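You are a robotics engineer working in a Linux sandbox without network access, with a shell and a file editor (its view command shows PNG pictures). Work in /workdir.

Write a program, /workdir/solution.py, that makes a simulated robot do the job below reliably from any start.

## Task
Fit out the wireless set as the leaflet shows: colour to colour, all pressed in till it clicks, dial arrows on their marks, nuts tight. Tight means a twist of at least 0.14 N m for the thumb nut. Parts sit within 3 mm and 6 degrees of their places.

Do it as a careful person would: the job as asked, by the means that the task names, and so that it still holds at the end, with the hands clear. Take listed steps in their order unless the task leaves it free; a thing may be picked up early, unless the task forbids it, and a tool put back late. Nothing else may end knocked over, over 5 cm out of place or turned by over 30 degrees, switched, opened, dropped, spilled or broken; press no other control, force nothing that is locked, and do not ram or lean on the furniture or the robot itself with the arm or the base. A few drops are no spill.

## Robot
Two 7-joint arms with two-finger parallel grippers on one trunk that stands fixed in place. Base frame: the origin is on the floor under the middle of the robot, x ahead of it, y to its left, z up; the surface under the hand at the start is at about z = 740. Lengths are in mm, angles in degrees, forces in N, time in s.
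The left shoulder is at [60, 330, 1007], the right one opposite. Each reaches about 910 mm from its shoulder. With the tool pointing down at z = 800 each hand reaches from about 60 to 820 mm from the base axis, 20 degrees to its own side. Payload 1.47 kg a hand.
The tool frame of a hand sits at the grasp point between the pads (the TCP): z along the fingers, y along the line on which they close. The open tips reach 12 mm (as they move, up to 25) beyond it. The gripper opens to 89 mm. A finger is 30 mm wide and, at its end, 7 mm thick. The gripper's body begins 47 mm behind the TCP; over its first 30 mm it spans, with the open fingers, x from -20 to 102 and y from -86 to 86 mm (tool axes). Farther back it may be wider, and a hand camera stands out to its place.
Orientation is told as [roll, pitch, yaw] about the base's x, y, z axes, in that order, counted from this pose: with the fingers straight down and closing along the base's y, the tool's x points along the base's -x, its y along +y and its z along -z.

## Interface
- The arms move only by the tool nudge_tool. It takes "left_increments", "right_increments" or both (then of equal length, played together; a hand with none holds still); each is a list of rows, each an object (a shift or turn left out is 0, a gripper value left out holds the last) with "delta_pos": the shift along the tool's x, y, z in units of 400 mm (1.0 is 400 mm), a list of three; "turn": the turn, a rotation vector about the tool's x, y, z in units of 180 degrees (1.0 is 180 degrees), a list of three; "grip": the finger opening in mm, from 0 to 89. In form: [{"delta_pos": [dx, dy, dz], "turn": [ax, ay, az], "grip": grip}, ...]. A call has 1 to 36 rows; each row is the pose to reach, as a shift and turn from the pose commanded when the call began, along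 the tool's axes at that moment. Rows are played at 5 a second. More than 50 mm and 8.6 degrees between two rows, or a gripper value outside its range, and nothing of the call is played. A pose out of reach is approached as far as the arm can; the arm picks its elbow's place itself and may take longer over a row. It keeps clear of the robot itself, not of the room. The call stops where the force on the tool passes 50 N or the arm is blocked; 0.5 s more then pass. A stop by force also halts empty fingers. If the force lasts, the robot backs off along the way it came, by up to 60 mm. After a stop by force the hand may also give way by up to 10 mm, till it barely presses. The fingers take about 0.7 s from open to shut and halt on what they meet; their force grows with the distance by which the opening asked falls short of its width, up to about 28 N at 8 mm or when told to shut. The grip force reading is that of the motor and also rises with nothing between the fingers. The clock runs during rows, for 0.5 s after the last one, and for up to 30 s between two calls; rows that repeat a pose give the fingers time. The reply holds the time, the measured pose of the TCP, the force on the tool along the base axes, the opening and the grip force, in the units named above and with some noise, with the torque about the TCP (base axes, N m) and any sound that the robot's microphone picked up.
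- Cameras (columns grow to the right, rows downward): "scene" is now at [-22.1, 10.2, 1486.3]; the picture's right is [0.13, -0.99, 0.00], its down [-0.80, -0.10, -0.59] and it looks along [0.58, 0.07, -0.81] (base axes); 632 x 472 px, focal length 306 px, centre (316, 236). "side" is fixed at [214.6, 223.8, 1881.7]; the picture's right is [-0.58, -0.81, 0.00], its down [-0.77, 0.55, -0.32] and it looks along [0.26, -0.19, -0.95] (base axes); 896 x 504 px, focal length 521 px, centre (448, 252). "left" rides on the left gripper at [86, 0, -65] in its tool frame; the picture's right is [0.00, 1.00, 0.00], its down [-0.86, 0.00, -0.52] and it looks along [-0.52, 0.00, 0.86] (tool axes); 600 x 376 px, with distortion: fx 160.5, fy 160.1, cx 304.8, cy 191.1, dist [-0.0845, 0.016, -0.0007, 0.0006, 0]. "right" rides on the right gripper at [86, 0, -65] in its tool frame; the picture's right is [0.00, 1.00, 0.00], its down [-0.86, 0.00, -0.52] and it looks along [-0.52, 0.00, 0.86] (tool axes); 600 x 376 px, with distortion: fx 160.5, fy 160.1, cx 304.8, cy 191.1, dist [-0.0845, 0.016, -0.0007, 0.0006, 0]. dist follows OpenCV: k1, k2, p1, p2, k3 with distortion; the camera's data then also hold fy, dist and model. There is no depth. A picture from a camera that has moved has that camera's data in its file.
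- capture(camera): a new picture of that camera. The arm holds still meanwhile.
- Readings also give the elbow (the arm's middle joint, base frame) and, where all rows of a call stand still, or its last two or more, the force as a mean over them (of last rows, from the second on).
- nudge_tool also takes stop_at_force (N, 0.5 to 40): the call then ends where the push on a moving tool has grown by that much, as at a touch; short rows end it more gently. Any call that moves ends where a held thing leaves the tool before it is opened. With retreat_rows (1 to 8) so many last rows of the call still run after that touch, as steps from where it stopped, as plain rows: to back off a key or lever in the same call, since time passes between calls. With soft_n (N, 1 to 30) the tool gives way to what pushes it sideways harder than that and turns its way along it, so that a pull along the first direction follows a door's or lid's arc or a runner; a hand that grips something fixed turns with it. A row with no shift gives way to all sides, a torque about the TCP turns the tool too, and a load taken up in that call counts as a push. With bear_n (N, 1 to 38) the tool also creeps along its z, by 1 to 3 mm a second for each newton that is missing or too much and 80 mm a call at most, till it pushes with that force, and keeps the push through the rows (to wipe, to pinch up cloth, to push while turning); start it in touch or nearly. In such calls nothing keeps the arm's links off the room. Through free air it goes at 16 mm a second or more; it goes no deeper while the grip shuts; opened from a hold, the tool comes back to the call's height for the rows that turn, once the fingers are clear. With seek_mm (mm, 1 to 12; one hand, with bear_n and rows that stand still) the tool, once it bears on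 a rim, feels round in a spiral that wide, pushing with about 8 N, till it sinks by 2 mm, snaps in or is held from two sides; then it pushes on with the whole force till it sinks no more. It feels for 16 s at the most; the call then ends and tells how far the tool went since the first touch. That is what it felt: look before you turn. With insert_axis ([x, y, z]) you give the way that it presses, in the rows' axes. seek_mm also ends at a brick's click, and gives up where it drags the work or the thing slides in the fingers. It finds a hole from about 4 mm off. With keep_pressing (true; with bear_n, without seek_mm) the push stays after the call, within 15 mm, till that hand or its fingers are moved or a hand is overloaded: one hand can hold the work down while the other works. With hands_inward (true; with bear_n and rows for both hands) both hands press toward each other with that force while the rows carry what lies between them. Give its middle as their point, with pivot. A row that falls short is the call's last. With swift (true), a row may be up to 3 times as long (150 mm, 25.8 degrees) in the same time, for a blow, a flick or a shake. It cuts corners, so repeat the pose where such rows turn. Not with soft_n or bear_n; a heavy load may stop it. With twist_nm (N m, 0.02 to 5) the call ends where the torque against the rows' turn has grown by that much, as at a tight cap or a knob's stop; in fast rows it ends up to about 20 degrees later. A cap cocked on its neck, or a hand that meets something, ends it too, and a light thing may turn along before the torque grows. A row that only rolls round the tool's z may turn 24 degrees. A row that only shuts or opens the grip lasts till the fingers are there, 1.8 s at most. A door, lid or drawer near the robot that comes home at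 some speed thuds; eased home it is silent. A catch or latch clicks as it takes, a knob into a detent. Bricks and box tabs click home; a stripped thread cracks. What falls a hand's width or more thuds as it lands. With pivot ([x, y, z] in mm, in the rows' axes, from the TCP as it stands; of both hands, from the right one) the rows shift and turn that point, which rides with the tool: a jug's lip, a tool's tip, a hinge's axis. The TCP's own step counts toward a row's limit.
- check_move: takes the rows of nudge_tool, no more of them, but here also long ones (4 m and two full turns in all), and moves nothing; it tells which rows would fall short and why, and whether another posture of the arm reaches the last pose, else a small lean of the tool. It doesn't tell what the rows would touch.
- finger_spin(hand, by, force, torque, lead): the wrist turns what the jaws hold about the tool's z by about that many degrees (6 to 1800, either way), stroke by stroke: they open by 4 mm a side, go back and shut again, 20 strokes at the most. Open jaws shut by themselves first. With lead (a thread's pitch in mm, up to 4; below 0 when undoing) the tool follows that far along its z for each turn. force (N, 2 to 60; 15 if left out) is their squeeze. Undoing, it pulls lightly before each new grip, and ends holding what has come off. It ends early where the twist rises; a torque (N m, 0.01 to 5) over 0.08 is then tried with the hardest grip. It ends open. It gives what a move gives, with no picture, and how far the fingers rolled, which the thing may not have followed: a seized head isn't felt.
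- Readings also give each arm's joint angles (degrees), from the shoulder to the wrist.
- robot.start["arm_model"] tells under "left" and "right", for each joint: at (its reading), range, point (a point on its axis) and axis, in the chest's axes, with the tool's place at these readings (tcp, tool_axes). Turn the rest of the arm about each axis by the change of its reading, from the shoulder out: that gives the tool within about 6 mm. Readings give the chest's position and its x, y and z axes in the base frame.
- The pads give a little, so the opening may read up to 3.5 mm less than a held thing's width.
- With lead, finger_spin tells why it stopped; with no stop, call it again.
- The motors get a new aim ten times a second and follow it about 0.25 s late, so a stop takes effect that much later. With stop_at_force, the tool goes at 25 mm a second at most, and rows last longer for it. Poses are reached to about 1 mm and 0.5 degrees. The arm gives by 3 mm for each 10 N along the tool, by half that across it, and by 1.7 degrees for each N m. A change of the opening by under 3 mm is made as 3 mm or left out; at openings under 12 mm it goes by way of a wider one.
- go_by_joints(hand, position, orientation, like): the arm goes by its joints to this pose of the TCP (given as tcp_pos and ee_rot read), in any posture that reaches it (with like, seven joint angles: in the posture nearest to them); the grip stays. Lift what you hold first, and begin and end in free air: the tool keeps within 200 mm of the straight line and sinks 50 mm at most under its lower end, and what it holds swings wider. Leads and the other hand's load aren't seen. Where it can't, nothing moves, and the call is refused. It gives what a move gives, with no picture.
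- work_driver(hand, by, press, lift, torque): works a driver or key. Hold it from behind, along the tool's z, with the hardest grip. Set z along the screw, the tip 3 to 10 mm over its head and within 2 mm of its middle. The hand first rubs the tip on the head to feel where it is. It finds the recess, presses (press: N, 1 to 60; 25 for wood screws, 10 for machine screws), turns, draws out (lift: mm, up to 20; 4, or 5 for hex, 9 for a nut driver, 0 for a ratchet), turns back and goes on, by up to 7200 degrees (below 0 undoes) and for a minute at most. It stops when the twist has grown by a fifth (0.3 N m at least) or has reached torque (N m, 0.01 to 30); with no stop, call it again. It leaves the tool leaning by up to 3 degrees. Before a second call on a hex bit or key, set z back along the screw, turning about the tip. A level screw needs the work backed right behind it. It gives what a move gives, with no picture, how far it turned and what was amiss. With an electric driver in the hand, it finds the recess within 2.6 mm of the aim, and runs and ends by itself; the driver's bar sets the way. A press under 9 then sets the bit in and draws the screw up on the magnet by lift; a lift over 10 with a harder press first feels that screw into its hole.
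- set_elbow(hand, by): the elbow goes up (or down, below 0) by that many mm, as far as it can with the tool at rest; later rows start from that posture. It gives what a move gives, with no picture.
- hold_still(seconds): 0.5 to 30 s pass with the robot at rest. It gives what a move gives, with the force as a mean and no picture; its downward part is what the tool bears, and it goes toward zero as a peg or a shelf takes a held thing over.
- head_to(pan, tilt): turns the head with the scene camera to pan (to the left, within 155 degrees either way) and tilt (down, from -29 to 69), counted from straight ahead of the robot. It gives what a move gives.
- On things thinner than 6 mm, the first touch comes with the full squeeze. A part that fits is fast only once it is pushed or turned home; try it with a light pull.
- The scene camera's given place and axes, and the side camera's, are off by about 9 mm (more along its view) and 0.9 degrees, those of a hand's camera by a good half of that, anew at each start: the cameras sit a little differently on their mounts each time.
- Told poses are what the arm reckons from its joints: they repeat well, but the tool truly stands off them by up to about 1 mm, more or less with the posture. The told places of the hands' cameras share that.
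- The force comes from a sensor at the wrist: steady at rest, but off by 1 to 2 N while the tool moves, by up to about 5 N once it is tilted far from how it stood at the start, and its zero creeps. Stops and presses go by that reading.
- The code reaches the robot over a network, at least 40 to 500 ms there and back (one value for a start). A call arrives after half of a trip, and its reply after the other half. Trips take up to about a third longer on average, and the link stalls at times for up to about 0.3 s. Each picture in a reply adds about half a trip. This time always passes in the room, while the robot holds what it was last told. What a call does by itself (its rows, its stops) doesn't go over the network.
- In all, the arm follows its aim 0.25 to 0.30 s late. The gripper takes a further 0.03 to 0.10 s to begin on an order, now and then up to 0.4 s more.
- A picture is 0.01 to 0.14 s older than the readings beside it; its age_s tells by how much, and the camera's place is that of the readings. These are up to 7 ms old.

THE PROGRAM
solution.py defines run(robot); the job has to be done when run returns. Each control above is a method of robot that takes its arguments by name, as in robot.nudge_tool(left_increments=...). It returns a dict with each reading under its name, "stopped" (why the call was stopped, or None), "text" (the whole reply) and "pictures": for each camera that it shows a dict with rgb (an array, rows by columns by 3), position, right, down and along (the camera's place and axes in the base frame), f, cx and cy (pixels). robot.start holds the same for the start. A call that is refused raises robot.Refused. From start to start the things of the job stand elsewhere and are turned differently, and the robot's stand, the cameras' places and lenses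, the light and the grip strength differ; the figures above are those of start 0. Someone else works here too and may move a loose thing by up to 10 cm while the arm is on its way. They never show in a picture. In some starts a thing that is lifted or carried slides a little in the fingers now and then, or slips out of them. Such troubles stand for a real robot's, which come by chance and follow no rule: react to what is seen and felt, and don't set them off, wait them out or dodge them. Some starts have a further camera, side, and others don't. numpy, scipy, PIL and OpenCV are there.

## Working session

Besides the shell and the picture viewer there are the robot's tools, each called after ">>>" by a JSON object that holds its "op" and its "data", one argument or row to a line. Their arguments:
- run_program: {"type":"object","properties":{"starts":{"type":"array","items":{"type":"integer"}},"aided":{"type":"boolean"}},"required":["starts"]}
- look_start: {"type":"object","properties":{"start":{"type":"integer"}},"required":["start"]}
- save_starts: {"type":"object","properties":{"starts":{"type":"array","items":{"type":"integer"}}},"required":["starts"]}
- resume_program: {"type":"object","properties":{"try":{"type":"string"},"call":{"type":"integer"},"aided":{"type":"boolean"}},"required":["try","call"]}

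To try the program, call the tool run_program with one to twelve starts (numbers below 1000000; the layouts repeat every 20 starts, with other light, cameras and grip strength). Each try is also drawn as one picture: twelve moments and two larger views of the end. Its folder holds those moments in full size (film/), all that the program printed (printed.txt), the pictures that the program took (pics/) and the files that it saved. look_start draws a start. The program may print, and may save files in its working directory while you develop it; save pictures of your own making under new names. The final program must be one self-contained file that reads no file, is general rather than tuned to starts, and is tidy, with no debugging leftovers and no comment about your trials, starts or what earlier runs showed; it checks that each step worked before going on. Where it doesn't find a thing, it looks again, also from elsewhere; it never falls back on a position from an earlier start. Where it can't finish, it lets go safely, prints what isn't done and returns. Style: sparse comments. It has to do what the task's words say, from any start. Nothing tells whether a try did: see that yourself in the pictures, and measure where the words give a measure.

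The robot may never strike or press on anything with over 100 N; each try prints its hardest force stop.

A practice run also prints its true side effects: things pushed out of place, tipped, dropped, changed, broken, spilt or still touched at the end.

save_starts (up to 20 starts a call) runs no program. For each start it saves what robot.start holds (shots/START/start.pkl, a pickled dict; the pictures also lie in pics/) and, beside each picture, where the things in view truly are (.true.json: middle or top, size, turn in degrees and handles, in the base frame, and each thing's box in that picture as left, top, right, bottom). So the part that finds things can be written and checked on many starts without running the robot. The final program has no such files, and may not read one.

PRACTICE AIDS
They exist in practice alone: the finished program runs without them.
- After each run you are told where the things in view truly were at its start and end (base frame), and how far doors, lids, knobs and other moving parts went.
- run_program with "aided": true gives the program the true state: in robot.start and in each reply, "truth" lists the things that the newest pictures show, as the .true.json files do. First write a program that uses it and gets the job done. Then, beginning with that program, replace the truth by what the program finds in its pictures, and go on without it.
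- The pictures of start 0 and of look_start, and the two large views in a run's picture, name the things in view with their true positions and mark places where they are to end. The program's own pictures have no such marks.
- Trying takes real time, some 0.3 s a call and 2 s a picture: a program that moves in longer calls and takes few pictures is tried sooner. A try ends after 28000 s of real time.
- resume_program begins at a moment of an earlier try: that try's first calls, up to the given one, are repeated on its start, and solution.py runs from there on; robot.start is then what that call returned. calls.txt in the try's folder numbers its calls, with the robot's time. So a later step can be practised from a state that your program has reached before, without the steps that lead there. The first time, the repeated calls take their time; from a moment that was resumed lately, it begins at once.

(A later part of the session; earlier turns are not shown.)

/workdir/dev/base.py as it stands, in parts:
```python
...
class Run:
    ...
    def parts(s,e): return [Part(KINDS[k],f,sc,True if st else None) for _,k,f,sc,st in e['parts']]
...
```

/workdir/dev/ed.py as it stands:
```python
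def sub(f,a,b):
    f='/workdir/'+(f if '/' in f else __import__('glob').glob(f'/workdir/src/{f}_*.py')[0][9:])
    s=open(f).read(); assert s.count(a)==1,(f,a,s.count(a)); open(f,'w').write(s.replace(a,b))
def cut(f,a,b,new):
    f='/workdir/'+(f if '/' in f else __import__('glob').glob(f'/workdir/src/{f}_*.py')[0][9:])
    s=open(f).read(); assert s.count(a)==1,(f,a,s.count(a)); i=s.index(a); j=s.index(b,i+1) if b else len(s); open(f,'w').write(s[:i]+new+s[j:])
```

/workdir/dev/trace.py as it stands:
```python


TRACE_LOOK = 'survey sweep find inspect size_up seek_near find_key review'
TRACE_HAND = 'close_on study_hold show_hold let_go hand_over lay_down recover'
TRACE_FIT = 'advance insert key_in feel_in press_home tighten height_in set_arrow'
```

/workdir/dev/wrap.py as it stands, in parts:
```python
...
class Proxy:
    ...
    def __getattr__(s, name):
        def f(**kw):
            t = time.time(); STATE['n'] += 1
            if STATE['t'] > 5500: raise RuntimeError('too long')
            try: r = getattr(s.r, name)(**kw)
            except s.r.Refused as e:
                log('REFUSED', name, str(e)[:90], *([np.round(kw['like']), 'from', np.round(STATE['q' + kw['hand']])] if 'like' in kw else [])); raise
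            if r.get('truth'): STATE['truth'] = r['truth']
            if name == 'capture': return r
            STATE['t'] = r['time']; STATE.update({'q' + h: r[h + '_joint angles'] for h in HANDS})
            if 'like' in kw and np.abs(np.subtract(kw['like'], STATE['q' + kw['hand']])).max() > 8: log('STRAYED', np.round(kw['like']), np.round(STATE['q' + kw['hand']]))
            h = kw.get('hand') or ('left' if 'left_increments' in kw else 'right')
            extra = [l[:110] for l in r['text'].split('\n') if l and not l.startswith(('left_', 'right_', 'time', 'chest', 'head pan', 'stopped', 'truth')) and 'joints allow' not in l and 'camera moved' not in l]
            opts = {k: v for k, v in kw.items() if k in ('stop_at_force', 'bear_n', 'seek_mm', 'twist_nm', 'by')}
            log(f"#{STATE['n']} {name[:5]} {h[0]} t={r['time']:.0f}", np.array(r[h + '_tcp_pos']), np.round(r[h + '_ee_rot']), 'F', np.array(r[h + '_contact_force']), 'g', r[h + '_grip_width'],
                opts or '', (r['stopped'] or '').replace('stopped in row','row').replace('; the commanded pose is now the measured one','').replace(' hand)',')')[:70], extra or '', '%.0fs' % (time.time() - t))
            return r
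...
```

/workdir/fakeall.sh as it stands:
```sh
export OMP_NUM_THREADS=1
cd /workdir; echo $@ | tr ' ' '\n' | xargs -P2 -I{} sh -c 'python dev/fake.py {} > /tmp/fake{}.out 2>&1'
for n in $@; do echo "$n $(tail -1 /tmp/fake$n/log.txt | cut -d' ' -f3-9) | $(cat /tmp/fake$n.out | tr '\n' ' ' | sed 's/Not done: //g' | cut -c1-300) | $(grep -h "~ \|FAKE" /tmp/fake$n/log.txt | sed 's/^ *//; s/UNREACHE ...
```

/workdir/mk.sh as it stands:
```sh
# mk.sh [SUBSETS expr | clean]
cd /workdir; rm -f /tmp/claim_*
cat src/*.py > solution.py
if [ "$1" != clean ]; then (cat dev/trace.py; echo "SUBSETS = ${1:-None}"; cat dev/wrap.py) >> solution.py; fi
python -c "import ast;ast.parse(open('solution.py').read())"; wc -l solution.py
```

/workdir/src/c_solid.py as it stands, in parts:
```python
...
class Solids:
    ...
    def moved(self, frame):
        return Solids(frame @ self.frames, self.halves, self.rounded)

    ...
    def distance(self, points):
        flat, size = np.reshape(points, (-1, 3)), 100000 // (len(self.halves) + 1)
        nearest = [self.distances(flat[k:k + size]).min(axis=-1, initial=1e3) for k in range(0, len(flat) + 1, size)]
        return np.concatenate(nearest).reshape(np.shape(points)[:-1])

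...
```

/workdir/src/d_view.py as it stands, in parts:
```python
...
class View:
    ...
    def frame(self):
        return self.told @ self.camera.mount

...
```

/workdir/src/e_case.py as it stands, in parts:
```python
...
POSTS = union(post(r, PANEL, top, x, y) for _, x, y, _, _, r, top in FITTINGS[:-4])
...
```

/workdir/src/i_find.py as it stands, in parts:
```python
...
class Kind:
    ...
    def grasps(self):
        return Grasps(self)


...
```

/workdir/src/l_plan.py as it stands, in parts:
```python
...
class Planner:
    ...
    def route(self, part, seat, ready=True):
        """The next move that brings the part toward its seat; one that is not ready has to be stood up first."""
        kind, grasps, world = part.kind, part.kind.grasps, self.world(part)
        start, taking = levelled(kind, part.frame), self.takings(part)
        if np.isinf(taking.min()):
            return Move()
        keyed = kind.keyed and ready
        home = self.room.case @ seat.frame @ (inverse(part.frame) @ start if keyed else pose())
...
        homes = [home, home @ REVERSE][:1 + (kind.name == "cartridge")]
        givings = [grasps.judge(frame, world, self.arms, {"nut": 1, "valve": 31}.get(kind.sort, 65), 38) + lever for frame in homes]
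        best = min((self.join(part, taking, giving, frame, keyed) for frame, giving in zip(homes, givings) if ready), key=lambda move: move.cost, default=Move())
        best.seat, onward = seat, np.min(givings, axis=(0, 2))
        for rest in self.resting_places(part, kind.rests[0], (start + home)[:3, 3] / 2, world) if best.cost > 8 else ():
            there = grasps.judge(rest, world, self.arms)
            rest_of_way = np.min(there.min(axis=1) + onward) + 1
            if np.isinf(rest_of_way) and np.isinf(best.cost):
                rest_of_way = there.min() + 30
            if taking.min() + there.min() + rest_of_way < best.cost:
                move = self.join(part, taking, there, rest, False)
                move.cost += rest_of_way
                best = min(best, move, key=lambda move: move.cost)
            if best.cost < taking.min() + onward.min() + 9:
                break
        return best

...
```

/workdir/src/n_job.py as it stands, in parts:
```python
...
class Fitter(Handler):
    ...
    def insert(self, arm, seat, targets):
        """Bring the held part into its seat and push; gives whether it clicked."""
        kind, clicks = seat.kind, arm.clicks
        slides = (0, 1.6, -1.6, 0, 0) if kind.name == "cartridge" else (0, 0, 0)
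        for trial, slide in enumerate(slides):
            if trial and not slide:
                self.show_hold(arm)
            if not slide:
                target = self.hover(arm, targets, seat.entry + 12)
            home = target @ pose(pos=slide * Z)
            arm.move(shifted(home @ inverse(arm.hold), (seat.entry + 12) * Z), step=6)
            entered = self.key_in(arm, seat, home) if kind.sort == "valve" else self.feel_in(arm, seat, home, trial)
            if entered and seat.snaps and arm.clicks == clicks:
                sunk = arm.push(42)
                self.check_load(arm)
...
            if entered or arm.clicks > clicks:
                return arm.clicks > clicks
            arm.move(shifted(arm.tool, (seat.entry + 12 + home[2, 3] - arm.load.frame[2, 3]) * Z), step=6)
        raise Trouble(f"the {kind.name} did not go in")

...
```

```bash
cd /workdir && python - <<'EOF'
exec(open('/workdir/dev/ed.py').read())
sub('l','''        lever = np.linalg.norm((grasps.centre @ seat.frame[:3, :3].T)[:, :2], axis=1) / 15
''','''        lever = np.linalg.norm((grasps.centre @ seat.frame[:3, :3].T)[:, :2], axis=1) / 15 + 7 * (kind.sort == "coil") * (grasps.width > 40)
''')
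sub('n','''                entered = kind.name != "cartridge" or sunk > 7 or trial + 1 == len(slides)
''','''                entered = {"cartridge": sunk > 7, "plug": False}.get(kind.sort, True) or trial + 1 == len(slides)
''')
EOF
grep -n "sort" src/g_fit.py src/f_shape.py src/i_find.py | head -20; cat src/i_find.py
```

```text
src/i_find.py:29:    def sort(self):
src/i_find.py:34:        return self.sort in ("dial", "valve")
src/i_find.py:124:    return sorted(seeing, key=lambda view: np.linalg.norm(view.eye - place))[:count]
src/i_find.py:162:    frames = refine(kind.shape, frames[np.argsort(-rough)[:12]], views, (patch.radius / 4 + 4, 5, 4), cover)
src/i_find.py:163:    return polish(kind, frames[np.argsort(-match(kind, frames, views, cover, ground))[:3]], views, cover, ground)
src/i_find.py:185:    for height, group in itertools.groupby(sorted(wanted), key=lambda item: item[0]):
src/i_find.py:197:    return {kind: [item[1:] for item in sorted(items, key=lambda item: -item[0])] for kind, items in found.items()}
src/i_find.py:223:    for kind, frame, score in sorted(fits, key=lambda fit: -fit[2] / fit[0].sure):
# ---------------------------------------------------------------- finding the parts

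@dataclass(eq=False)
class Patch:
    """How a part shows from above: a spot or ring of one paint, its heights, its places on the part, and the part's likely turns."""
    paint: str
    radius: float
    heights: tuple
    anchors: list
    turns: np.ndarray
    hole: float = 0.0


@dataclass(eq=False)
class Kind:
    """A kind of part: its patches, the tilts at which it rests, a match that leaves no doubt, and how high a holder may carry it."""
    name: str
    patches: list
    rests: tuple
    sure: float
    raised: float = 0.0
    round: bool = True

    @property
    def shape(self):
        return SHAPES[self.name]

    @property
    def sort(self):
        return self.name.split()[-1]

    @property
    def keyed(self):
        return self.sort in ("dial", "valve")

    @property
    def size(self):
        return np.linalg.norm(self.shape.hull, axis=1).max()

    @property
    def flip(self):
        """The half turn that swaps the part's ends and keeps its patch in place."""
        return shifted(REVERSE, 2 * np.mean(self.patches[0].anchors, axis=0))

    @cached_property
    def grasps(self):
        return Grasps(self)


def spun(turns, step):
    return (turns[:, None] @ spin(Z, np.arange(0, 360, step))).reshape(-1, 3, 3)


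def coil_patches(paint, radius):
    return [Patch(paint, radius, (16, 32), [0 * Z], spun(resting_turns((0, 25, 55), 24), 30) @ spin(Y, 90), 14),
            Patch(paint, 15, (56,), [(radius - 8) * Z], spin(Z, np.arange(0, 180, 12)))]


REVERSE = pose(spin(Y, 180))
ANY_TURN = resting_turns((0, 22, 45, 68, 90, 112, 135, 158, 180), 22)
DIAL_TURNS = np.r_[spun(resting_turns((0, 22), 25), 24), resting_turns((70, 130, 180), 30)]
KINDS = {kind.name: kind for kind in [
    *[Kind(f"{paint} coil", coil_patches(paint, radius), (90, -90, 0), 0.45, round=False) for paint, radius in COIL_RADII.items()],
    *[Kind(f"{name} valve", [Patch(paint, 19, (32, 56), np.outer((4 + extra / 2, 18 + extra), Z), ANY_TURN)], (0, 82.5), 0.46)
      for name, paint, extra in (("blue", "blue", 0), ("orange", "orange", 12), ("silver", "mirror", 0))],
    Kind("link", [Patch("copper", 8, (8,), np.outer((-32, -16, 0, 16, 32), X), spin(Z, np.arange(0, 180, 10)))], (0,), 0.55, 8, False),
    Kind("dial", [Patch("silver", 31, (8, 16), [-4 * Z], DIAL_TURNS)], (0, 180), 0.45),
    *[Kind(f"{paint} plug", [Patch(paint, 8, (8,), np.outer((0, 5, 10), Z), ANY_TURN)], (89, 180), 0.55) for paint, _, _ in PLUG_SOCKETS],
    Kind("nut", [Patch("brass", 10, (8,), [3 * Z], resting_turns((0, 45, 90, 135, 180), 45))], (0, 46, 90, 180), 0.55),
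    Kind("knob", [Patch("cream", 12, (16,), [0 * Z], resting_turns((0, 45, 90, 135, 180), 30))], (0, 90, 180), 0.58),
    Kind("cartridge", [Patch("cream", 7, (8,), np.outer((-14, -7, 0, 7, 14), Z), resting_turns((90,), 12))], (90,), 0.5, 4)]}

HOLDERS = {"link": union(box((15 * side, 21 * side), (-15, 15), (-10, -2.4)) for side in (-1, 1)),
           "cartridge": union(box((-3, 10), (-10, 10), (17 * side, 29 * side)) for side in (-1, 1))}


@dataclass(eq=False)
class Part:
    kind: Kind
    frame: np.ndarray = None
    score: float = 0.0
    seat: "Seat" = None
    socketed: bool = False
    troubles: int = 0
    fell_at: np.ndarray = None
    missed: list = field(default_factory=list)

    @property
    def solids(self):
        return Solids() if self.frame is None else self.kind.shape.solids.moved(self.frame)

    def fall(self):
        self.frame, self.fell_at = None, self.frame[:3, 3]


def levelled(kind, frames):
    """Round parts spun about their axis till their y lies level."""
    return frames @ pose(spin(Z, np.degrees(np.arctan2(-frames[..., 2, 1], -frames[..., 2, 0])) * kind.round))


def gaps(kind, frames, ground):
    return ground.distance(carry(frames, kind.shape.hull)).min(axis=-1)


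def settled(kind, frames, ground):
    """The nearest poses in which the part rests squarely."""
    ups = spin(Y, np.array(kind.rests))[:, 2] @ levelled(kind, frames)[:, :3, :3].swapaxes(1, 2)
    frames = pose(align(ups[np.arange(len(ups)), ups[..., 2].argmax(axis=1)], Z) @ frames[:, :3, :3], frames[:, :3, 3])
    gap = gaps(kind, frames, ground)
    return shifted(frames, np.outer(np.where(np.abs(gap - kind.raised) < np.abs(gap), kind.raised, 0) - gap, Z))


def match(kind, frames, views, cover, ground=None):
    """How well the views bear out each pose; less for one that floats above the ground or cuts into it."""
    score = np.sqrt(edge_score(kind.shape, frames, views, cover, 0.3) * skin_score(kind.shape, frames, views, cover))
    if ground is None:
        return score
    gap = gaps(kind, frames, ground)
    return score / np.sqrt(1 + (np.minimum(gap + 0.7, 0) / 4) ** 2 + (np.maximum(gap - kind.raised - 1, 0) / 12) ** 2)


def best_views(views, place, cover, count):
    seeing = [view for view in views if view.shows(place[None] + 6 * Z, cover)[0]]
    return sorted(seeing, key=lambda view: np.linalg.norm(view.eye - place))[:count]


def hole_depth(frame, views, cover):
    """Above zero if the middle of a knob's underside looks darker than the ring about it, below zero if it looks plain."""
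    middles, ring = carry(frame, np.r_[circle(6) * 1.2, [0 * Z]] - 11.3 * Z), carry(frame, circle(12) * 6.5 - 11.3 * Z)
    total = 0.0
    for view in views:
        facing = dot(unit(middles[-1] - view.eye), frame[:3, 2])
        if facing > 0.4 and view.shows(middles - frame[:3, 2], cover).all():
            dark = np.percentile(view.tones(view.project(ring))[0], 30) - view.tones(view.project(middles))[0].min()
            total += np.clip(dark - 0.2, -0.2, 0.4) * (facing * 150 / np.linalg.norm(middles[-1] - view.eye)) ** 2
    return total


def polish(kind, frames, views, cover, ground):
    """The best pose near these or their reverses, free or resting squarely, and its match."""
    free = refine(kind.shape, np.r_[frames, frames @ kind.flip], views, (4, 3, 2, 1.5), cover)
    square = refine(kind.shape, settled(kind, free, ground), views, (3, 2, 1.5), cover, LEVEL)
    frames, props = np.r_[free, square], np.sum(ground.distances(carry(free, kind.shape.hull)).min(axis=1) < 2.5, axis=1)
    scores = match(kind, frames, views, cover, ground)
    pick = np.argmax(scores * np.r_[np.where(props > 1, 0.95, 0.8), np.ones(len(square))])
    best = frames[pick]
    if kind.name == "knob" and hole_depth(best @ REVERSE, views, cover) > hole_depth(best, views, cover):
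        best = best @ REVERSE
    return best, scores[pick]


def fit_at(kind, patch, place, views, cover, ground):
    """The best pose of a kind of part whose patch is near this place, and its match."""
    cover, ground = cover.near(place, 130), ground.near(place, 80)
    views = best_views(views, place, cover, 6)
    if len(views) < 2:
        return pose(pos=place), 0.0
    frames = np.concatenate([pose(patch.turns, place - patch.turns @ anchor) for anchor in patch.anchors])
    frames = shifted(frames, np.outer(np.clip(-gaps(kind, frames, ground), -10, 10), Z))
    rough = skin_score(kind.shape, frames, views[:3], cover) + edge_score(kind.shape, frames, views[:3], cover, slack=2.5)
    rough /= 1 + (np.minimum(gaps(kind, frames, ground), 0) / 12) ** 2
    frames = refine(kind.shape, frames[np.argsort(-rough)[:12]], views, (patch.radius / 4 + 4, 5, 4), cover)
    return polish(kind, frames[np.argsort(-match(kind, frames, views, cover, ground))[:3]], views, cover, ground)


def stands_out(layer, patch, step):
    """How much more of the paint lies within the patch's outline than about it and in its hole."""
    size = round(1.5 * patch.radius / step) + 1
    radii = np.hypot(*np.mgrid[-size:size + 1, -size:size + 1]) * step
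    inner = ramp(patch.radius - radii, step) * ramp(radii - patch.hole, step) if patch.hole else ramp(patch.radius - radii, step)
    outer = ramp(radii - patch.radius - step, step) * (radii <= size * step) + 4 * (radii < patch.hole - step)
    return cv2.filter2D(layer, -1, inner / inner.sum() - outer / outer.sum())


def leads(kinds, views, room, low, high, step=4):
    """For each kind, the patches that stand out between the bounds, with their places, best first."""
    def on_wood(eye, points):
        behind = eye + (points - eye) * ((eye[2] - TABLE) / (eye[2] - points[:, 2:]))
        return (room.inside(behind) & (CASE.moved(room.case).distance(behind + 20 * Z) > 0)) | (points[:, 2] > PANEL)

    grid = level_grid(pose(pos=[*(low + high)[:2] / 2, 0]), *(high - low)[:2] / 2, 0, step)
    grid[..., 2] = room.level(grid)
    likely = (grid[..., 2] <= high[2]) * np.where(room.back.distance(grid + Z) > 0, 1, 0.3)
    wanted, layers = {(height, patch.paint) for kind in kinds for patch in kind.patches for height in patch.heights}, {}
    for height, group in itertools.groupby(sorted(wanted), key=lambda item: item[0]):
        paints = [paint for _, paint in group]
        volume, weight = blend(views, grid + height * Z, painted(*paints), room.blocks().grown(-1), 340, on_wood)
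        layers.update({(paint, height): volume[..., k] * (weight > 0.3) for k, paint in enumerate(paints)})
    found = {kind: [] for kind in kinds}
    for kind in kinds:
        for patch in kind.patches:
            score = np.array([stands_out(layers[patch.paint, height], patch, step) * likely for height in patch.heights])
            span = round(2 * patch.radius / step) + 1
            peaks = (score == ndimage.maximum_filter(score, (3, span, span))) & (score > 0.1)
            places = (grid + np.array(patch.heights)[:, None, None, None] * Z)[peaks]
            found[kind] += [(value, patch, place) for value, place in zip(score[peaks], places)]
    return {kind: [item[1:] for item in sorted(items, key=lambda item: -item[0])] for kind, items in found.items()}


def find_parts(parts, others, views, room, low, high):
    """Give each of the parts the pose between the bounds that matches best: the sure ones first, then the doubtful."""
    kinds, missing = [kind for kind in KINDS.values() if any(part.kind is kind for part in parts)], list(parts)
    waiting, fits = leads(kinds, views, room, low, high), []
    taken, ground = union(part.solids for part in others), room.ground()

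    def accept(kind, frame, score):
        nonlocal taken
        part = next((part for part in missing if part.kind is kind), None)
        if part and room.inside(frame[:3, 3], 4) and gaps(kind, frame, taken) > -4 and taken.distance(frame[:3, 3]) > 0:
            part.frame, part.score = frame, score
            taken += part.solids
            missing.remove(part)

    for tries in (2, 3, 5):
        for kind in kinds:
            for _ in range(tries):
                waiting[kind] = [(patch, place) for patch, place in waiting[kind] if taken.distance(place) > 2]
                if waiting[kind] and any(part.kind is kind for part in missing):
                    frame, score = fit_at(kind, *waiting[kind].pop(0), views, ground.grown(-1) + taken, ground + taken)
                    fits.append((kind, frame, score * room.belief(frame[:3, 3])))
                    if fits[-1][2] > kind.sure:
                        accept(*fits.pop())
    for kind, frame, score in sorted(fits, key=lambda fit: -fit[2] / fit[0].sure):
        if score > 0.65 * kind.sure:
            accept(kind, frame, score)
```

```bash
cd /workdir && sed -n 1,110p src/h_room.py; grep -n "cream coil" runs/014_start519/log.txt | grep -v "size_up <\|> " | cut -c1-210 | head -30
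```

```text
# ---------------------------------------------------------------- the work place

LEVEL = np.diag([0.01, 0.01, 1e5, 1e5, 1e5, 0.01])
TRAY_SHAPE, RACK_SHAPE = Shape(20).block((-160, 160), (-95, 95), (-16, 0), "pine"), Shape(6)
for ring in itertools.product((36, 121), (-42.5, 42.5)):
    RACK_SHAPE.lathe([(20.5, 0, "pine"), (20.5, 6, "pine"), (15, 6, "pine"), (15, 0, "pine")], pose(pos=[*ring, 0]))


def blend(views, points, read, cover, reach=1e4, wanted=None):
    """The mean of what read(view, pixels) gives at each point, the near views counting most, and its weight."""
    total, weight = 0, np.zeros(points.shape[:-1] + (1,), np.float32)
    for view in views:
        distance = np.linalg.norm(points - view.eye, axis=-1)
        seen = distance < reach
        if wanted:
            seen[seen] = wanted(view.eye, points[seen])
        seen[seen] = view.shows(points[seen], cover)
        trust = (250 / np.maximum(distance[seen, None], 220)) ** 3
        values = read(view, view.project(points[seen])[:, None])
        total = total + np.zeros(points.shape[:-1] + values.shape[1:], np.float32)
        total[seen] += trust * values
        weight[seen] += trust
    return total / (weight + 0.01), weight[..., 0]


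def painted(*paints):
    return lambda view, pixels: view.paint(pixels, np.array([PAINTS.index(paint) for paint in paints]))


def corners_of(solids):
    signs = np.array(list(itertools.product((-1, 1), repeat=3)))
    return carry(solids.frames, solids.halves[:, None] * signs).reshape(-1, 3)


def leaning_wall(x, right, left):
    """What bounds a card stand whose foot begins at x."""
    return box((0, 400), (right, left), (0, 268)).moved(pose(spin(Y, 9), [x, 0, TABLE]))


def stepped_wall(starts, ys):
    cuts = np.r_[0, np.nonzero(np.diff(starts))[0] + 1, len(ys) - 1]
    return union(leaning_wall(starts[a], ys[a] - 5, ys[b] + 5) for a, b in zip(cuts, cuts[1:]))


def hollow_stand(x, middle):
    """A card stand from behind: the foot, which begins at x, the board that leans over it, and two gussets."""
    sides = (middle - 216, middle + 216)
    board = box((0, 90), sides, (-300, 5)).moved(pose(spin(Y, -29), [x + 28, 0, 1003]))
    return board + box((x, x + 200), sides, (0, TABLE + 3)) + union(leaning_wall(x, y - 12, y + 12) for y in (middle - 126, middle + 126))


def find_tray(views, case, end, step=5):
    """The frame of the top of the tray beyond this end of the case: the oblong of pale pine that stands out best."""
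    def pale(view, pixels):
        return (painted("pine")(view, pixels) + ramp(view.tones(pixels)[0] + 0.4, 1.0)) / 2

    middle, (a, b), best = case @ pose(spin(Z, 90), [340 * end, 0, TRAY]), (160 // step, 95 // step), (-9, None)
    for yaw in range(-21, 22, 3):
        frame = middle @ pose(spin(Z, yaw))
        layer, weight = blend(views, level_grid(frame, 300, 220, 0, step), pale, CASE.moved(case))
        layer = np.dstack([layer[..., 0], np.ones(weight.shape, np.float32)]) * (weight[..., None] > 0.01)

        def mean(along, across, dx=0, dy=0):
            sums = np.roll(cv2.blur(layer, (along, across)), (-dy, -dx), axis=(0, 1))[b + 4:-b - 4, a + 4:-a - 4]
            return (sums[..., 0] + 0.03) / (sums[..., 1] + 0.06)

        sides = [mean(3, 2 * b, dx=s * (a - 1)) - mean(3, 2 * b, dx=s * (a + 2)) for s in (-1, 1)]
        sides += [mean(2 * a, 3, dy=s * (b - 1)) - mean(2 * a, 3, dy=s * (b + 2)) for s in (-1, 1)]
        score = np.mean(sides, axis=0) + np.min(sides, axis=0) / 2 + mean(2 * a, 2 * b) / 2
        row, col = np.unravel_index(score.argmax(), score.shape)
        if score.max() > best[0]:
            best = score.max(), frame @ pose(pos=[(col + a + 4) * step - 300, (row + b + 4) * step - 220, 0])
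    return best[1]


class Room:
    """The table with the case and the trays on it, and the bounds within which the hands keep."""

    def __init__(self, case, trays=()):
        self.case, self.trays, self.extras, self.holders = case, trays, Solids(), Solids()
        low, high = self.spread()
        self.near, self.right, self.left, self.far = low[0] - 150, low[1] - 400, high[1] + 400, high[0]
        self.back = self.stands = leaning_wall(self.far - 5, -2000, 2000)

    def blocks(self):
        return CASE.moved(self.case) + union(TRAY_SHAPE.solids.moved(tray) for tray in self.trays)

    def spread(self):
        return np.sort(corners_of(self.blocks()), axis=0)[[0, -1]]

    def ground(self):
        table = box((self.near - 6, self.far + 400), (self.right - 6, self.left + 6), (TABLE - 60, TABLE))
        return table + self.blocks() + self.extras

    def fittings(self):
        return (POSTS + CLIP_SOLIDS).moved(self.case) + self.holders

    def walls(self):
        sides = ((self.right, -1, 70, 800), (self.left, 1, 5, 835))
        return self.stands + union(box((start, 1500), (edge + way * gap, edge + way * 900), (0, top)) for edge, way, *low in sides
                                 for start, gap, top in ((0, *low), (0, 260, 1100), (self.far + 60, 70, 1050)))

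    def level(self, points):
        """The height of the table, tray or panel at these places."""
        blocks = self.blocks()
        over = blocks.distances(points * (1, 1, 0) + (TABLE + 8) * Z) < 0
        return np.max(np.where(over, blocks.frames[:, 2, 3] + blocks.halves[:, 2], TABLE), axis=-1).round()

    def belief(self, place):
        """How far a match counts at this place: the leaflet's pictures look like parts."""
92:   < find  [<cream coil [792.  267.  781.4] z[-33  -3  94] x-0 s=0.44 | T-off [-170.  -341.    -5.4] yaw=89.0 tilt=30>] cpu 0.7
94:  ~ the cream coil was not where it had been seen
95: ! inspect TROUBLE the cream coil was not where it had been seen
923:   < find  [<cream coil [716.1 279.5 827.5] z[100  -2   0] x-97 s=0.39 | T-off [ -94.1 -354.5  -52.5] yaw=88.0 tilt=30>] cpu 1.6
925:  ~ the cream coil was not where it had been seen
926: ! inspect TROUBLE the cream coil was not where it had been seen
927:! advance TROUBLE the cream coil was not where it had been seen
956:  ~ the cream coil was not caught
957: ! close_on TROUBLE the cream coil was not caught
958:! advance TROUBLE the cream coil was not caught
991:  ~ the cream coil was not caught
992: ! close_on TROUBLE the cream coil was not caught
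993:! advance TROUBLE the cream coil was not caught
1129:  ~ the cream coil slipped out
1130: ! insert TROUBLE the cream coil slipped out
1131:! advance TROUBLE the cream coil slipped out
1142:  < find  [<cream coil [643.7 202.2 836.4] z[-10  95 -28] x-90 s=0.66 | T-off [  1.3 -13.2   3.6] yaw=-89.0 tilt=108>] cpu 0.5
```

```bash
cd /workdir && sed -n 110,150p src/h_room.py; sed -n 75,100p runs/014_start519/log.txt | grep -v "go_by" | cut -c1-200; echo ...; sed -n 905,1010p runs/014_start519/log.txt | grep -v "go_by\|nudge" | cut -c1-200
```

```text
        """How far a match counts at this place: the leaflet's pictures look like parts."""
        return 1.0 if self.back.distance(place) > 0 else 0.7

    def inside(self, points, by=0.0):
        return (points[..., 0] > self.near + by) & (points[..., 1] > self.right + by) & (points[..., 1] < self.left - by)

    def measure(self, views, step=3):
        """Refine the trays, and find the valve rack and the table's edges."""
        self.trays = refine(TRAY_SHAPE, self.trays, views, (10, 6, 4, 3, 2), CASE.moved(self.case), LEVEL)
        racks = np.concatenate([self.trays, self.trays @ pose(spin(Z, 180))])
        self.extras = RACK_SHAPE.solids.moved(racks[edge_score(RACK_SHAPE, racks, views).argmax()])
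        low, high = self.spread()
        grid = level_grid(pose(pos=(low + high) / 2 * (1, 1, 0)), 450, 900, TABLE, step)
        wood, weight = blend(views, grid, painted("wood"), self.blocks().grown(2))
        wood, xs, ys = np.where(weight > 0.01, wood[..., 0], 0.5), grid[0, :, 0], grid[:, 0, 1]

        def edge(places, share, start, way):
            beyond = places[(way * (places - start) > 10) & (share < 0.3)]
            return way * np.min(way * beyond, initial=way * start + 250)

        self.near, self.far = edge(xs, wood[(ys > low[1]) & (ys < high[1])].mean(axis=0), low[0], -1), high[0]
        share = wood[:, (xs > low[0]) & (xs < high[0])].mean(axis=1)
        self.right, self.left = edge(ys, share, low[1], -1), edge(ys, share, high[1], 1)

    def measure_back(self, views, cover, step=3):
        """Wall off what is not bare wood behind the work."""
        grid = level_grid(pose(pos=[self.far + 30, (self.left + self.right) / 2, 0]), 120, (self.left - self.right) / 2 - 15, TABLE, step)
        red, weight = blend(views, grid, lambda view, pixels: view.tones(pixels)[1], self.blocks().grown(2) + cover.grown(4))
        red, xs, ys, seen = red[..., 0], grid[0, :, 0], grid[:, 0, 1], weight > 0.02
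        other = seen & (red < 0.45 * np.median(red[seen & (xs < self.far - 20)])) & (xs > self.far - 6)
        other = ndimage.binary_opening(other, np.ones((3, 2)))
        starts = ndimage.grey_closing(np.where(other, xs, xs[-1]).min(axis=1), 21, mode="nearest")
        starts = ndimage.grey_opening(starts, 11, mode="nearest") // 6 * 6
        self.back = self.stands = stepped_wall(starts, ys)
        left = ys > self.left - 560
        foot = left & (starts < starts[left].min() + 20)
        if 380 < np.ptp(ys[foot]) < 445 and foot.sum() * step > 330:
            self.stands = stepped_wall(starts + 100 * foot, ys) + hollow_stand(np.median(starts[foot]), ys[foot].min() + 211)


  < size_up False <cream coil [792.4 354.6 785.5] z[-29  -9  95] x0 s=0.30 | T-off [-170.4 -428.6   -9.5] yaw=89.0 tilt=30> cpu 0.8
  > size_up <cream coil [792.4 354.6 785.5] z[-29  -9  95] x0 s=0.30 | T-off [-170.4 -428.6   -9.5] yaw=89.0 tilt=30> [v98 v101 v104 v107 v110]
  < size_up False <cream coil [792.4 354.6 785.5] z[-29  -9  95] x0 s=0.24 | T-off [-170.4 -428.6   -9.5] yaw=89.0 tilt=30> cpu 0.9
  > seek_near <cream coil None s=0.24 > [792.4 354.6 785.5]
   > find [<cream coil None s=0.24 >] [v113 v116 v119 v122] [792.4 354.6 755. ]
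   < find  [<cream coil [792.  267.  781.4] z[-33  -3  94] x-0 s=0.44 | T-off [-170.  -341.    -5.4] yaw=89.0 tilt=30>] cpu 0.7
  < seek_near  <cream coil [792.  267.  781.4] z[-33  -3  94] x-0 s=0.44 | T-off [-170.  -341.    -5.4] yaw=89.0 tilt=30> cpu 1.3
  ~ the cream coil was not where it had been seen
 ! inspect TROUBLE the cream coil was not where it had been seen
< survey  cpu 44.2
> advance <link [ 466.3 -187.2  766.4] z[  0   0 100] x-92 s=0.80 | T-off [-0.3  0.2 -0.4] yaw=-92.0 tilt=0> seat link
 > inspect <link [ 466.3 -187.2  766.4] z[  0   0 100] x-92 s=0.80 | T-off [-0.3  0.2 -0.4] yaw=-92.0 tilt=0>
...
  < size_up False <cream coil [792.  267.  781.4] z[-33  -3  94] x-0 s=0.30 | T-off [-170.  -342.    -6.4] yaw=88.0 tilt=30> cpu 0.6
  > size_up <cream coil [792.  267.  781.4] z[-33  -3  94] x-0 s=0.30 | T-off [-170.  -342.    -6.4] yaw=88.0 tilt=30> [v654 v658 v661 v664 v668]
  < size_up False <cream coil [792.  267.  781.4] z[-33  -3  94] x-0 s=0.18 | T-off [-170.  -342.    -6.4] yaw=88.0 tilt=30> cpu 1.0
  > seek_near <cream coil None s=0.18 > [792.  267.  781.4]
   > find [<cream coil None s=0.18 >] [v671 v674 v677 v680] [792. 267. 755.]
   < find  [<cream coil [716.1 279.5 827.5] z[100  -2   0] x-97 s=0.39 | T-off [ -94.1 -354.5  -52.5] yaw=88.0 tilt=30>] cpu 1.6
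  < seek_near  <cream coil [716.1 279.5 827.5] z[100  -2   0] x-97 s=0.39 | T-off [ -94.1 -354.5  -52.5] yaw=88.0 tilt=30> cpu 2.2
  ~ the cream coil was not where it had been seen
 ! inspect TROUBLE the cream coil was not where it had been seen
! advance TROUBLE the cream coil was not where it had been seen
> recover
< recover  cpu 0.0
> advance <cream coil [716.1 279.5 827.5] z[100  -2   0] x-97 s=0.39 | T-off [ -94.1 -354.5  -52.5] yaw=88.0 tilt=30> seat cream coil
 > inspect <cream coil [716.1 279.5 827.5] z[100  -2   0] x-97 s=0.39 | T-off [ -94.1 -354.5  -52.5] yaw=88.0 tilt=30>
  > size_up <cream coil [716.1 279.5 827.5] z[100  -2   0] x-97 s=0.39 | T-off [ -94.1 -354.5  -52.5] yaw=88.0 tilt=30> [v682 v685 v688]
  < size_up True <cream coil [717.  280.5 827.5] z[100   1   0] x180 s=0.37 | T-off [ -95.  -355.5  -52.5] yaw=88.0 tilt=30> cpu 0.6
  > size_up <cream coil [717.  280.5 827.5] z[100   1   0] x180 s=0.37 | T-off [ -95.  -355.5  -52.5] yaw=88.0 tilt=30> [v682 v685 v688 v692 v695]
  < size_up True <cream coil [713.7 278.4 827.5] z[ 93 -36   0] x-169 s=0.35 | T-off [ -91.7 -353.4  -52.5] yaw=88.0 tilt=30> cpu 0.8
 < inspect [v682 v685 v688 v692 v695] <cream coil [713.7 278.4 827.5] z[ 93 -36   0] x-169 s=0.35 | T-off [ -91.7 -353.4  -52.5] yaw=88.0 tilt=30> cpu 2.5
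 > route <cream coil [713.7 278.4 827.5] z[ 93 -36   0] x-169 s=0.35 | T-off [ -91.7 -353.4  -52.5] yaw=88.0 tilt=30> seat cream coil True
 < route move 7.0 ['grip left w56 [13.6 -0.  -0. ] z[-100    0    0] x97', 'grip right w19 [ 0.   3.8 38.4] z[  0 -50 -87] x-90'] -> [646.3 179.5 872.5] z[  0   0 100] x91 SEAT cpu 1.3
 > close_on <cream coil [713.7 278.4 827.5] z[ 93 -36   0] x-169 s=0.35 | T-off [ -91.7 -353.4  -52.5] yaw=88.0 tilt=30> grip left w56 [13.6 -0.  -0. ] z[-100    0    0] x97
  ~ the cream coil was not caught
 ! close_on TROUBLE the cream coil was not caught
! advance TROUBLE the cream coil was not caught
> recover
< recover  cpu 0.0
> advance <cream coil [713.7 278.4 827.5] z[ 93 -36   0] x-169 s=0.35 | T-off [ -91.7 -353.4  -52.5] yaw=88.0 tilt=30> seat cream coil
 > inspect <cream coil [713.7 278.4 827.5] z[ 93 -36   0] x-169 s=0.35 | T-off [ -91.7 -353.4  -52.5] yaw=88.0 tilt=30>
  STRAYED [ 74.   4. -34.  94.   2.  82. -50.] [ 66.   4. -25.  94.   2.  82. -49.]
  > size_up <cream coil [713.7 278.4 827.5] z[ 93 -36   0] x-169 s=0.35 | T-off [ -91.7 -353.4  -52.5] yaw=88.0 tilt=30> [v705 v709 v713]
  < size_up True <cream coil [713.9 281.4 827.5] z[100 -10   0] x144 s=0.37 | T-off [ -91.9 -356.4  -52.5] yaw=88.0 tilt=30> cpu 0.5
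  > size_up <cream coil [713.9 281.4 827.5] z[100 -10   0] x144 s=0.37 | T-off [ -91.9 -356.4  -52.5] yaw=88.0 tilt=30> [v705 v709 v713 v717 v721]
  < size_up True <cream coil [713.7 280.9 827.5] z[100  -8   0] x160 s=0.37 | T-off [ -91.7 -355.9  -52.5] yaw=88.0 tilt=30> cpu 0.9
 < inspect [v705 v709 v713 v717 v721] <cream coil [713.7 280.9 827.5] z[100  -8   0] x160 s=0.37 | T-off [ -91.7 -355.9  -52.5] yaw=88.0 tilt=30> cpu 3.0
 > route <cream coil [713.7 280.9 827.5] z[100  -8   0] x160 s=0.37 | T-off [ -91.7 -355.9  -52.5] yaw=88.0 tilt=30> seat cream coil True
 < route move 9.5 ['grip left w56 [-19.9   0.    7.1] z[97  0 26] x-180', 'grip right w19 [-0.   3.8 38.4] z[  0 -50 -87] x-90'] -> [646.3 179.5 872.5] z[  0   0 100] x91 SEAT cpu 0.3
 > close_on <cream coil [713.7 280.9 827.5] z[100  -8   0] x160 s=0.37 | T-off [ -91.7 -355.9  -52.5] yaw=88.0 tilt=30> grip left w56 [-19.9   0.    7.1] z[97  0 26] x-180
  ~ the cream coil was not caught
 ! close_on TROUBLE the cream coil was not caught
! advance TROUBLE the cream coil was not caught
> recover
< recover  cpu 0.0
> review
 > sweep
  STRAYED [ -47.    1.   10.  134. -140.  -27.  110.] [ -34.    1.   -3.  134. -140.  -27.  109.]
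```

```bash
cd /workdir && grep -n "POSTS" src/*.py | head -4 && python - <<'EOF'
exec(open('/workdir/dev/ed.py').read())
sub('h','''        """How far a match counts at this place: the leaflet's pictures look like parts."""
        return 1.0 if self.back.distance(place) > 0 else 0.7
''','''        """How far a match counts at this place: the leaflet's pictures and the valve sockets look like parts."""
        return 1.0 if self.back.distance(place) > 0 and POSTS.moved(self.case).distance(place) > -4 else 0.7
''')
EOF
bash mk.sh && time bash fakeall.sh 0 2 9 15
```

```text
src/e_case.py:19:POSTS = union(post(r, PANEL, top, x, y) for _, x, y, _, _, r, top in FITTINGS[:-4])
src/e_case.py:86:    good &= ~(POSTS + cover).hide(points + 0.3 * Z - 1.2 * outward * (points[:, 2:] < 825), eye) & view.shows(world)
src/e_case.py:141:    colours = [view.sample(view.project(washers[view.shows(washers, POSTS.moved(case)) & (np.linalg.norm(washers - view.eye, axis=1) < 240)]))
src/h_room.py:96:        return (POSTS + CLIP_SOLIDS).moved(self.case) + self.holders
2635 solution.py
0  END 02:08:42 cpu 43 rss 192 | ^^^^^^^^^   File "/workdir/dev/wrap.py", line 82, in g     r = f(*a, **k)   File "/workdir/src/n_job.py", line 297, in insert     entered = self.key_in(arm, seat, home) if kind.sort == "valve" else self.feel_in(arm, seat, home, trial)               ~~~~~~~~~~~^^^^^^^^^^^^^^^^^   File "/workdir/dev/w | 
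2  END 02:08:39 cpu 40 rss 191 | ^^^^^^^^^   File "/workdir/dev/wrap.py", line 82, in g     r = f(*a, **k)   File "/workdir/src/n_job.py", line 297, in insert     entered = self.key_in(arm, seat, home) if kind.sort == "valve" else self.feel_in(arm, seat, home, trial)               ~~~~~~~~~~~^^^^^^^^^^^^^^^^^   File "/workdir/dev/w |  4 FAKE ;
9  END 02:09:21 cpu 42 rss 198 | ^^^^^^^^^   File "/workdir/dev/wrap.py", line 82, in g     r = f(*a, **k)   File "/workdir/src/n_job.py", line 297, in insert     entered = self.key_in(arm, seat, home) if kind.sort == "valve" else self.feel_in(arm, seat, home, trial)               ~~~~~~~~~~~^^^^^^^^^^^^^^^^^   File "/workdir/dev/w |  3 FAKE ; 1 the right arm did not get there;
15  END 02:09:23 cpu 41 rss 193 | ^^^^^^^^^   File "/workdir/dev/wrap.py", line 82, in g     r = f(*a, **k)   File "/workdir/src/n_job.py", line 297, in insert     entered = self.key_in(arm, seat, home) if kind.sort == "valve" else self.feel_in(arm, seat, home, trial)               ~~~~~~~~~~~^^^^^^^^^^^^^^^^^   File "/workdir/dev/w |  1 FAKE ; 1 out of reach;
real	1m24.790s
user	2m44.289s
sys	0m1.385s
```

```bash
cd /workdir && tail -12 /tmp/fake0/log.txt | cut -c1-200; grep -n "def key_in" -A 32 solution.py | head -50
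```

```text
    r = f(*a, **k)
  File "/workdir/src/n_job.py", line 297, in insert
    entered = self.key_in(arm, seat, home) if kind.sort == "valve" else self.feel_in(arm, seat, home, trial)
              ~~~~~~~~~~~^^^^^^^^^^^^^^^^^
  File "/workdir/dev/wrap.py", line 82, in g
    r = f(*a, **k)
  File "/workdir/src/n_job.py", line 274, in key_in
    arm.push(22, 16)
    ~~~~~~~~^^^^^^^^
TypeError: push() takes 2 positional arguments but 3 were given

   END 02:08:42 cpu 43 rss 192 t 1560.0341909105757
2299:    def key_in(self, arm, seat, home):
2300-        """Lower the held valve at several places till its base enters, then press at several turns till its key does; gives whether both did."""
2301-        def height():
2302-            self.check_load(arm)
2303-            return arm.load.frame[2, 3] - home[2, 3]
2304-
2305-        def lift(above, turn):
2306-            tool = shifted(home @ pose(spin(Z, turn), place) @ inverse(arm.hold), above * Z)
2307-            arm.move(shifted(arm.tool, (above - height()) * Z), tool, step=5)
2308-
2309-        for place in np.r_[[0 * Z], circle(6) * 2.3]:
2310-            lift(seat.entry + 6, 0)
2311-            arm.touch(seat.entry + 11, 5)
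2312-            if height() < 15.5:
2313-                break
2314-        if not 1.5 < height() < 15.5:
2315-            return False
2316-        clicks, heights = arm.clicks, {}
2317-        for turn in (0, 6, -6, 12, -12, 18, -18):
2318-            if heights:
2319-                lift(13, turn)
2320-            arm.push(22, 16)
2321-            heights[turn], place = height(), (inverse(home) @ arm.load.frame)[:3, 3] * (1, 1, 0)
2322-            best = min(heights, key=heights.get)
2323-            if arm.clicks > clicks:
2324-                return True
2325-            if 0.5 < heights[best] < min(max(heights.values()) - 2.3, seat.snug):
2326-                if best != turn:
2327-                    lift(13, best)
2328-                    arm.push(22, 16)
2329-                return True
2330-        return False
2331-
```

```bash
cd /workdir && cat dev/fake.py; grep -n "stopped\|push\|key_in" dev/trace.py | head
```

```text
# kinematic dry run with perception stubbed: python dev/fake.py N
exec(open('/workdir/dev/base.py').read())
n=int(sys.argv[1]); os.makedirs(f'/tmp/fake{n}',exist_ok=True); os.chdir(f'/tmp/fake{n}')
exec(open('/workdir/dev/trace.py').read()); SUBSETS=None; exec(compile(open('/workdir/dev/wrap.py').read(),'/workdir/dev/wrap.py','exec'))
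ROOM,FOUND=pickle.load(open(f'/workdir/ds/found{n}.pkl','rb'))
class Fake:
    class Refused(Exception): pass
    def __init__(s):
        s.start=pickle.load(open(f'/workdir/shots/{n}/start.pkl','rb')); s.st={k:v for k,v in s.start.items() if k.startswith(HANDS)}; s.t=0
        s.K={h:Kinematics(s.start['arm_model'][h],pose(np.array(s.start['chest axes']).T,s.start['chest position'])) for h in HANDS}
        s.T={h:pose(from_angles(s.st[h+'_ee_rot']),s.st[h+'_tcp_pos']) for h in HANDS}
    def put(s,h,T,q=None):
        q0=np.array(s.st[h+'_joint angles']) if q is None else np.array(q); _,Q,_=s.K[h].postures(T[None],.5)
        d=np.abs(Q-q0).max(1) if len(Q) else [999]
        if np.min(d)>30: log('FAKE UNREACHED',fr(T),np.min(d)); return False
        s.T[h]=T; s.st[h+'_joint angles']=Q[d.argmin()].tolist(); s.st[h+'_tcp_pos']=T[:3,3].tolist(); s.st[h+'_ee_rot']=to_angles(T[:3,:3]); return True
    def reply(s,text='',stopped=None): return dict(s.st,time=s.t,text=text,stopped=stopped)
    def nudge_tool(s,**kw):
        for h in HANDS:
            rows=kw.get(h+'_increments')
            if not rows: continue
            assert len(rows)<=36,len(rows); T0=s.T[h]; s.t+=len(rows)*.2+.5
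            for r in rows:
                if not s.put(h,T0@twist(np.r_[np.array(r.get('delta_pos',[0,0,0]))*400,np.array(r.get('turn',[0,0,0]))*180])): break
                if 'grip' in r: s.st[h+'_grip_width']=r['grip'] if r['grip']>0 or len(rows)>1 else WANT[0]
            if 'bear_n' in kw:
                s.t+=14; s.put(h,shifted(s.T[h],-WANT[1]*Z)); return s.reply('heard: snap' if WANT[2] else '')
        return s.reply()
    def go_by_joints(s,hand,position,orientation,like):
        s.t+=np.abs(np.array(like)-s.st[hand+'_joint angles']).max()/55+1.2; s.put(hand,pose(from_angles(orientation),position),like); return s.reply()
    def finger_spin(s,hand,**k): s.t+=140; s.put(hand,shifted(s.T[hand],-4*Z)); return s.reply('','torque')
    def capture(s,camera):
        C=s.T[camera]@CAMERA; return dict(text='',pictures={camera:dict(s.start['pictures'][camera],position=C[:3,3],right=C[:3,0],down=C[:3,1],along=C[:3,2])})
WANT=[0,0,0]
_c=Handler.close_on
def close_on(self,part,grip,*a): WANT[0]=grip.width-1; return _c(self,part,grip,*a)
Handler.close_on=close_on
_i=Fitter.insert
def insert(self,arm,seat,target): WANT[1]=seat.entry+3; WANT[2]=seat.kind.name not in('link','nut','knob','dial'); return _i(self,arm,seat,target)
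Fitter.insert=insert
def touch(self,depth,force=4): self.nudge(shifted(self.aim,-(depth-8.5)*Z)); self.stopped='force'
def push(self,force): self.state['clicks']+=1; return 4
Arm.touch,Arm.push=touch,push
spot_case=lambda v:(ROOM.case,.4); find_tray=lambda v,c,e:ROOM.trays[(e+1)//2]; balance=lambda *a:None
calibrate=lambda v,c,*a:(c,np.ones(50,bool)); tune=lambda v,g,c:g[0]
def measure(self,v): self.near,self.right,self.left,self.far,self.extras=ROOM.near,ROOM.right,ROOM.left,ROOM.far,ROOM.extras
def measure_back(self,v,c): self.back,self.stands=ROOM.back,ROOM.stands
Room.measure,Room.measure_back=measure,measure_back
def find_parts(parts,*a):
    for p in parts:
        for i,(k,f,s) in enumerate(FOUND):
            if k==p.kind.name: p.frame,p.score=f,s; del FOUND[i]; break
_refine=refine
def refine(shape,frames,views,*a): _refine(shape,frames,views,*a); return frames
match=lambda k,f,*a:np.full(len(f),.6); polish=lambda k,f,*a:(f[0],.6); fit_at=lambda k,p,pl,*a:(pose(),0); best_spin=lambda k,f,*a:(f,.6)
run(Fake())
5:TRACE_FIT = 'advance insert key_in feel_in press_home tighten height_in set_arrow'
```

```bash
cd /workdir && sed -i 's/def push(self,force): self/def push(self,force,depth=12): self/' dev/fake.py && time bash fakeall.sh 0 2 9 15 | cut -c1-300
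```

```text
0 cpu 53 rss 200 t 1999.8235765134932 | blue plug  | 
2 cpu 45 rss 195 t 1489.7707985417474 |  |  4 FAKE ;
9 cpu 56 rss 202 t 1557.812184139595 |  |  3 FAKE ; 1 the right arm did not get there;
15 cpu 55 rss 195 t 1574.4668088679275 |  |  1 FAKE ; 1 out of reach;
real	1m49.337s
user	3m27.679s
sys	0m1.688s
```

```bash
cd /workdir && sed -i "s/STATE\['t'\] > 5500/STATE['t'] > 4800/" dev/wrap.py && bash mk.sh && cp -r src dev/src_bak5
```

```text
2635 solution.py
```

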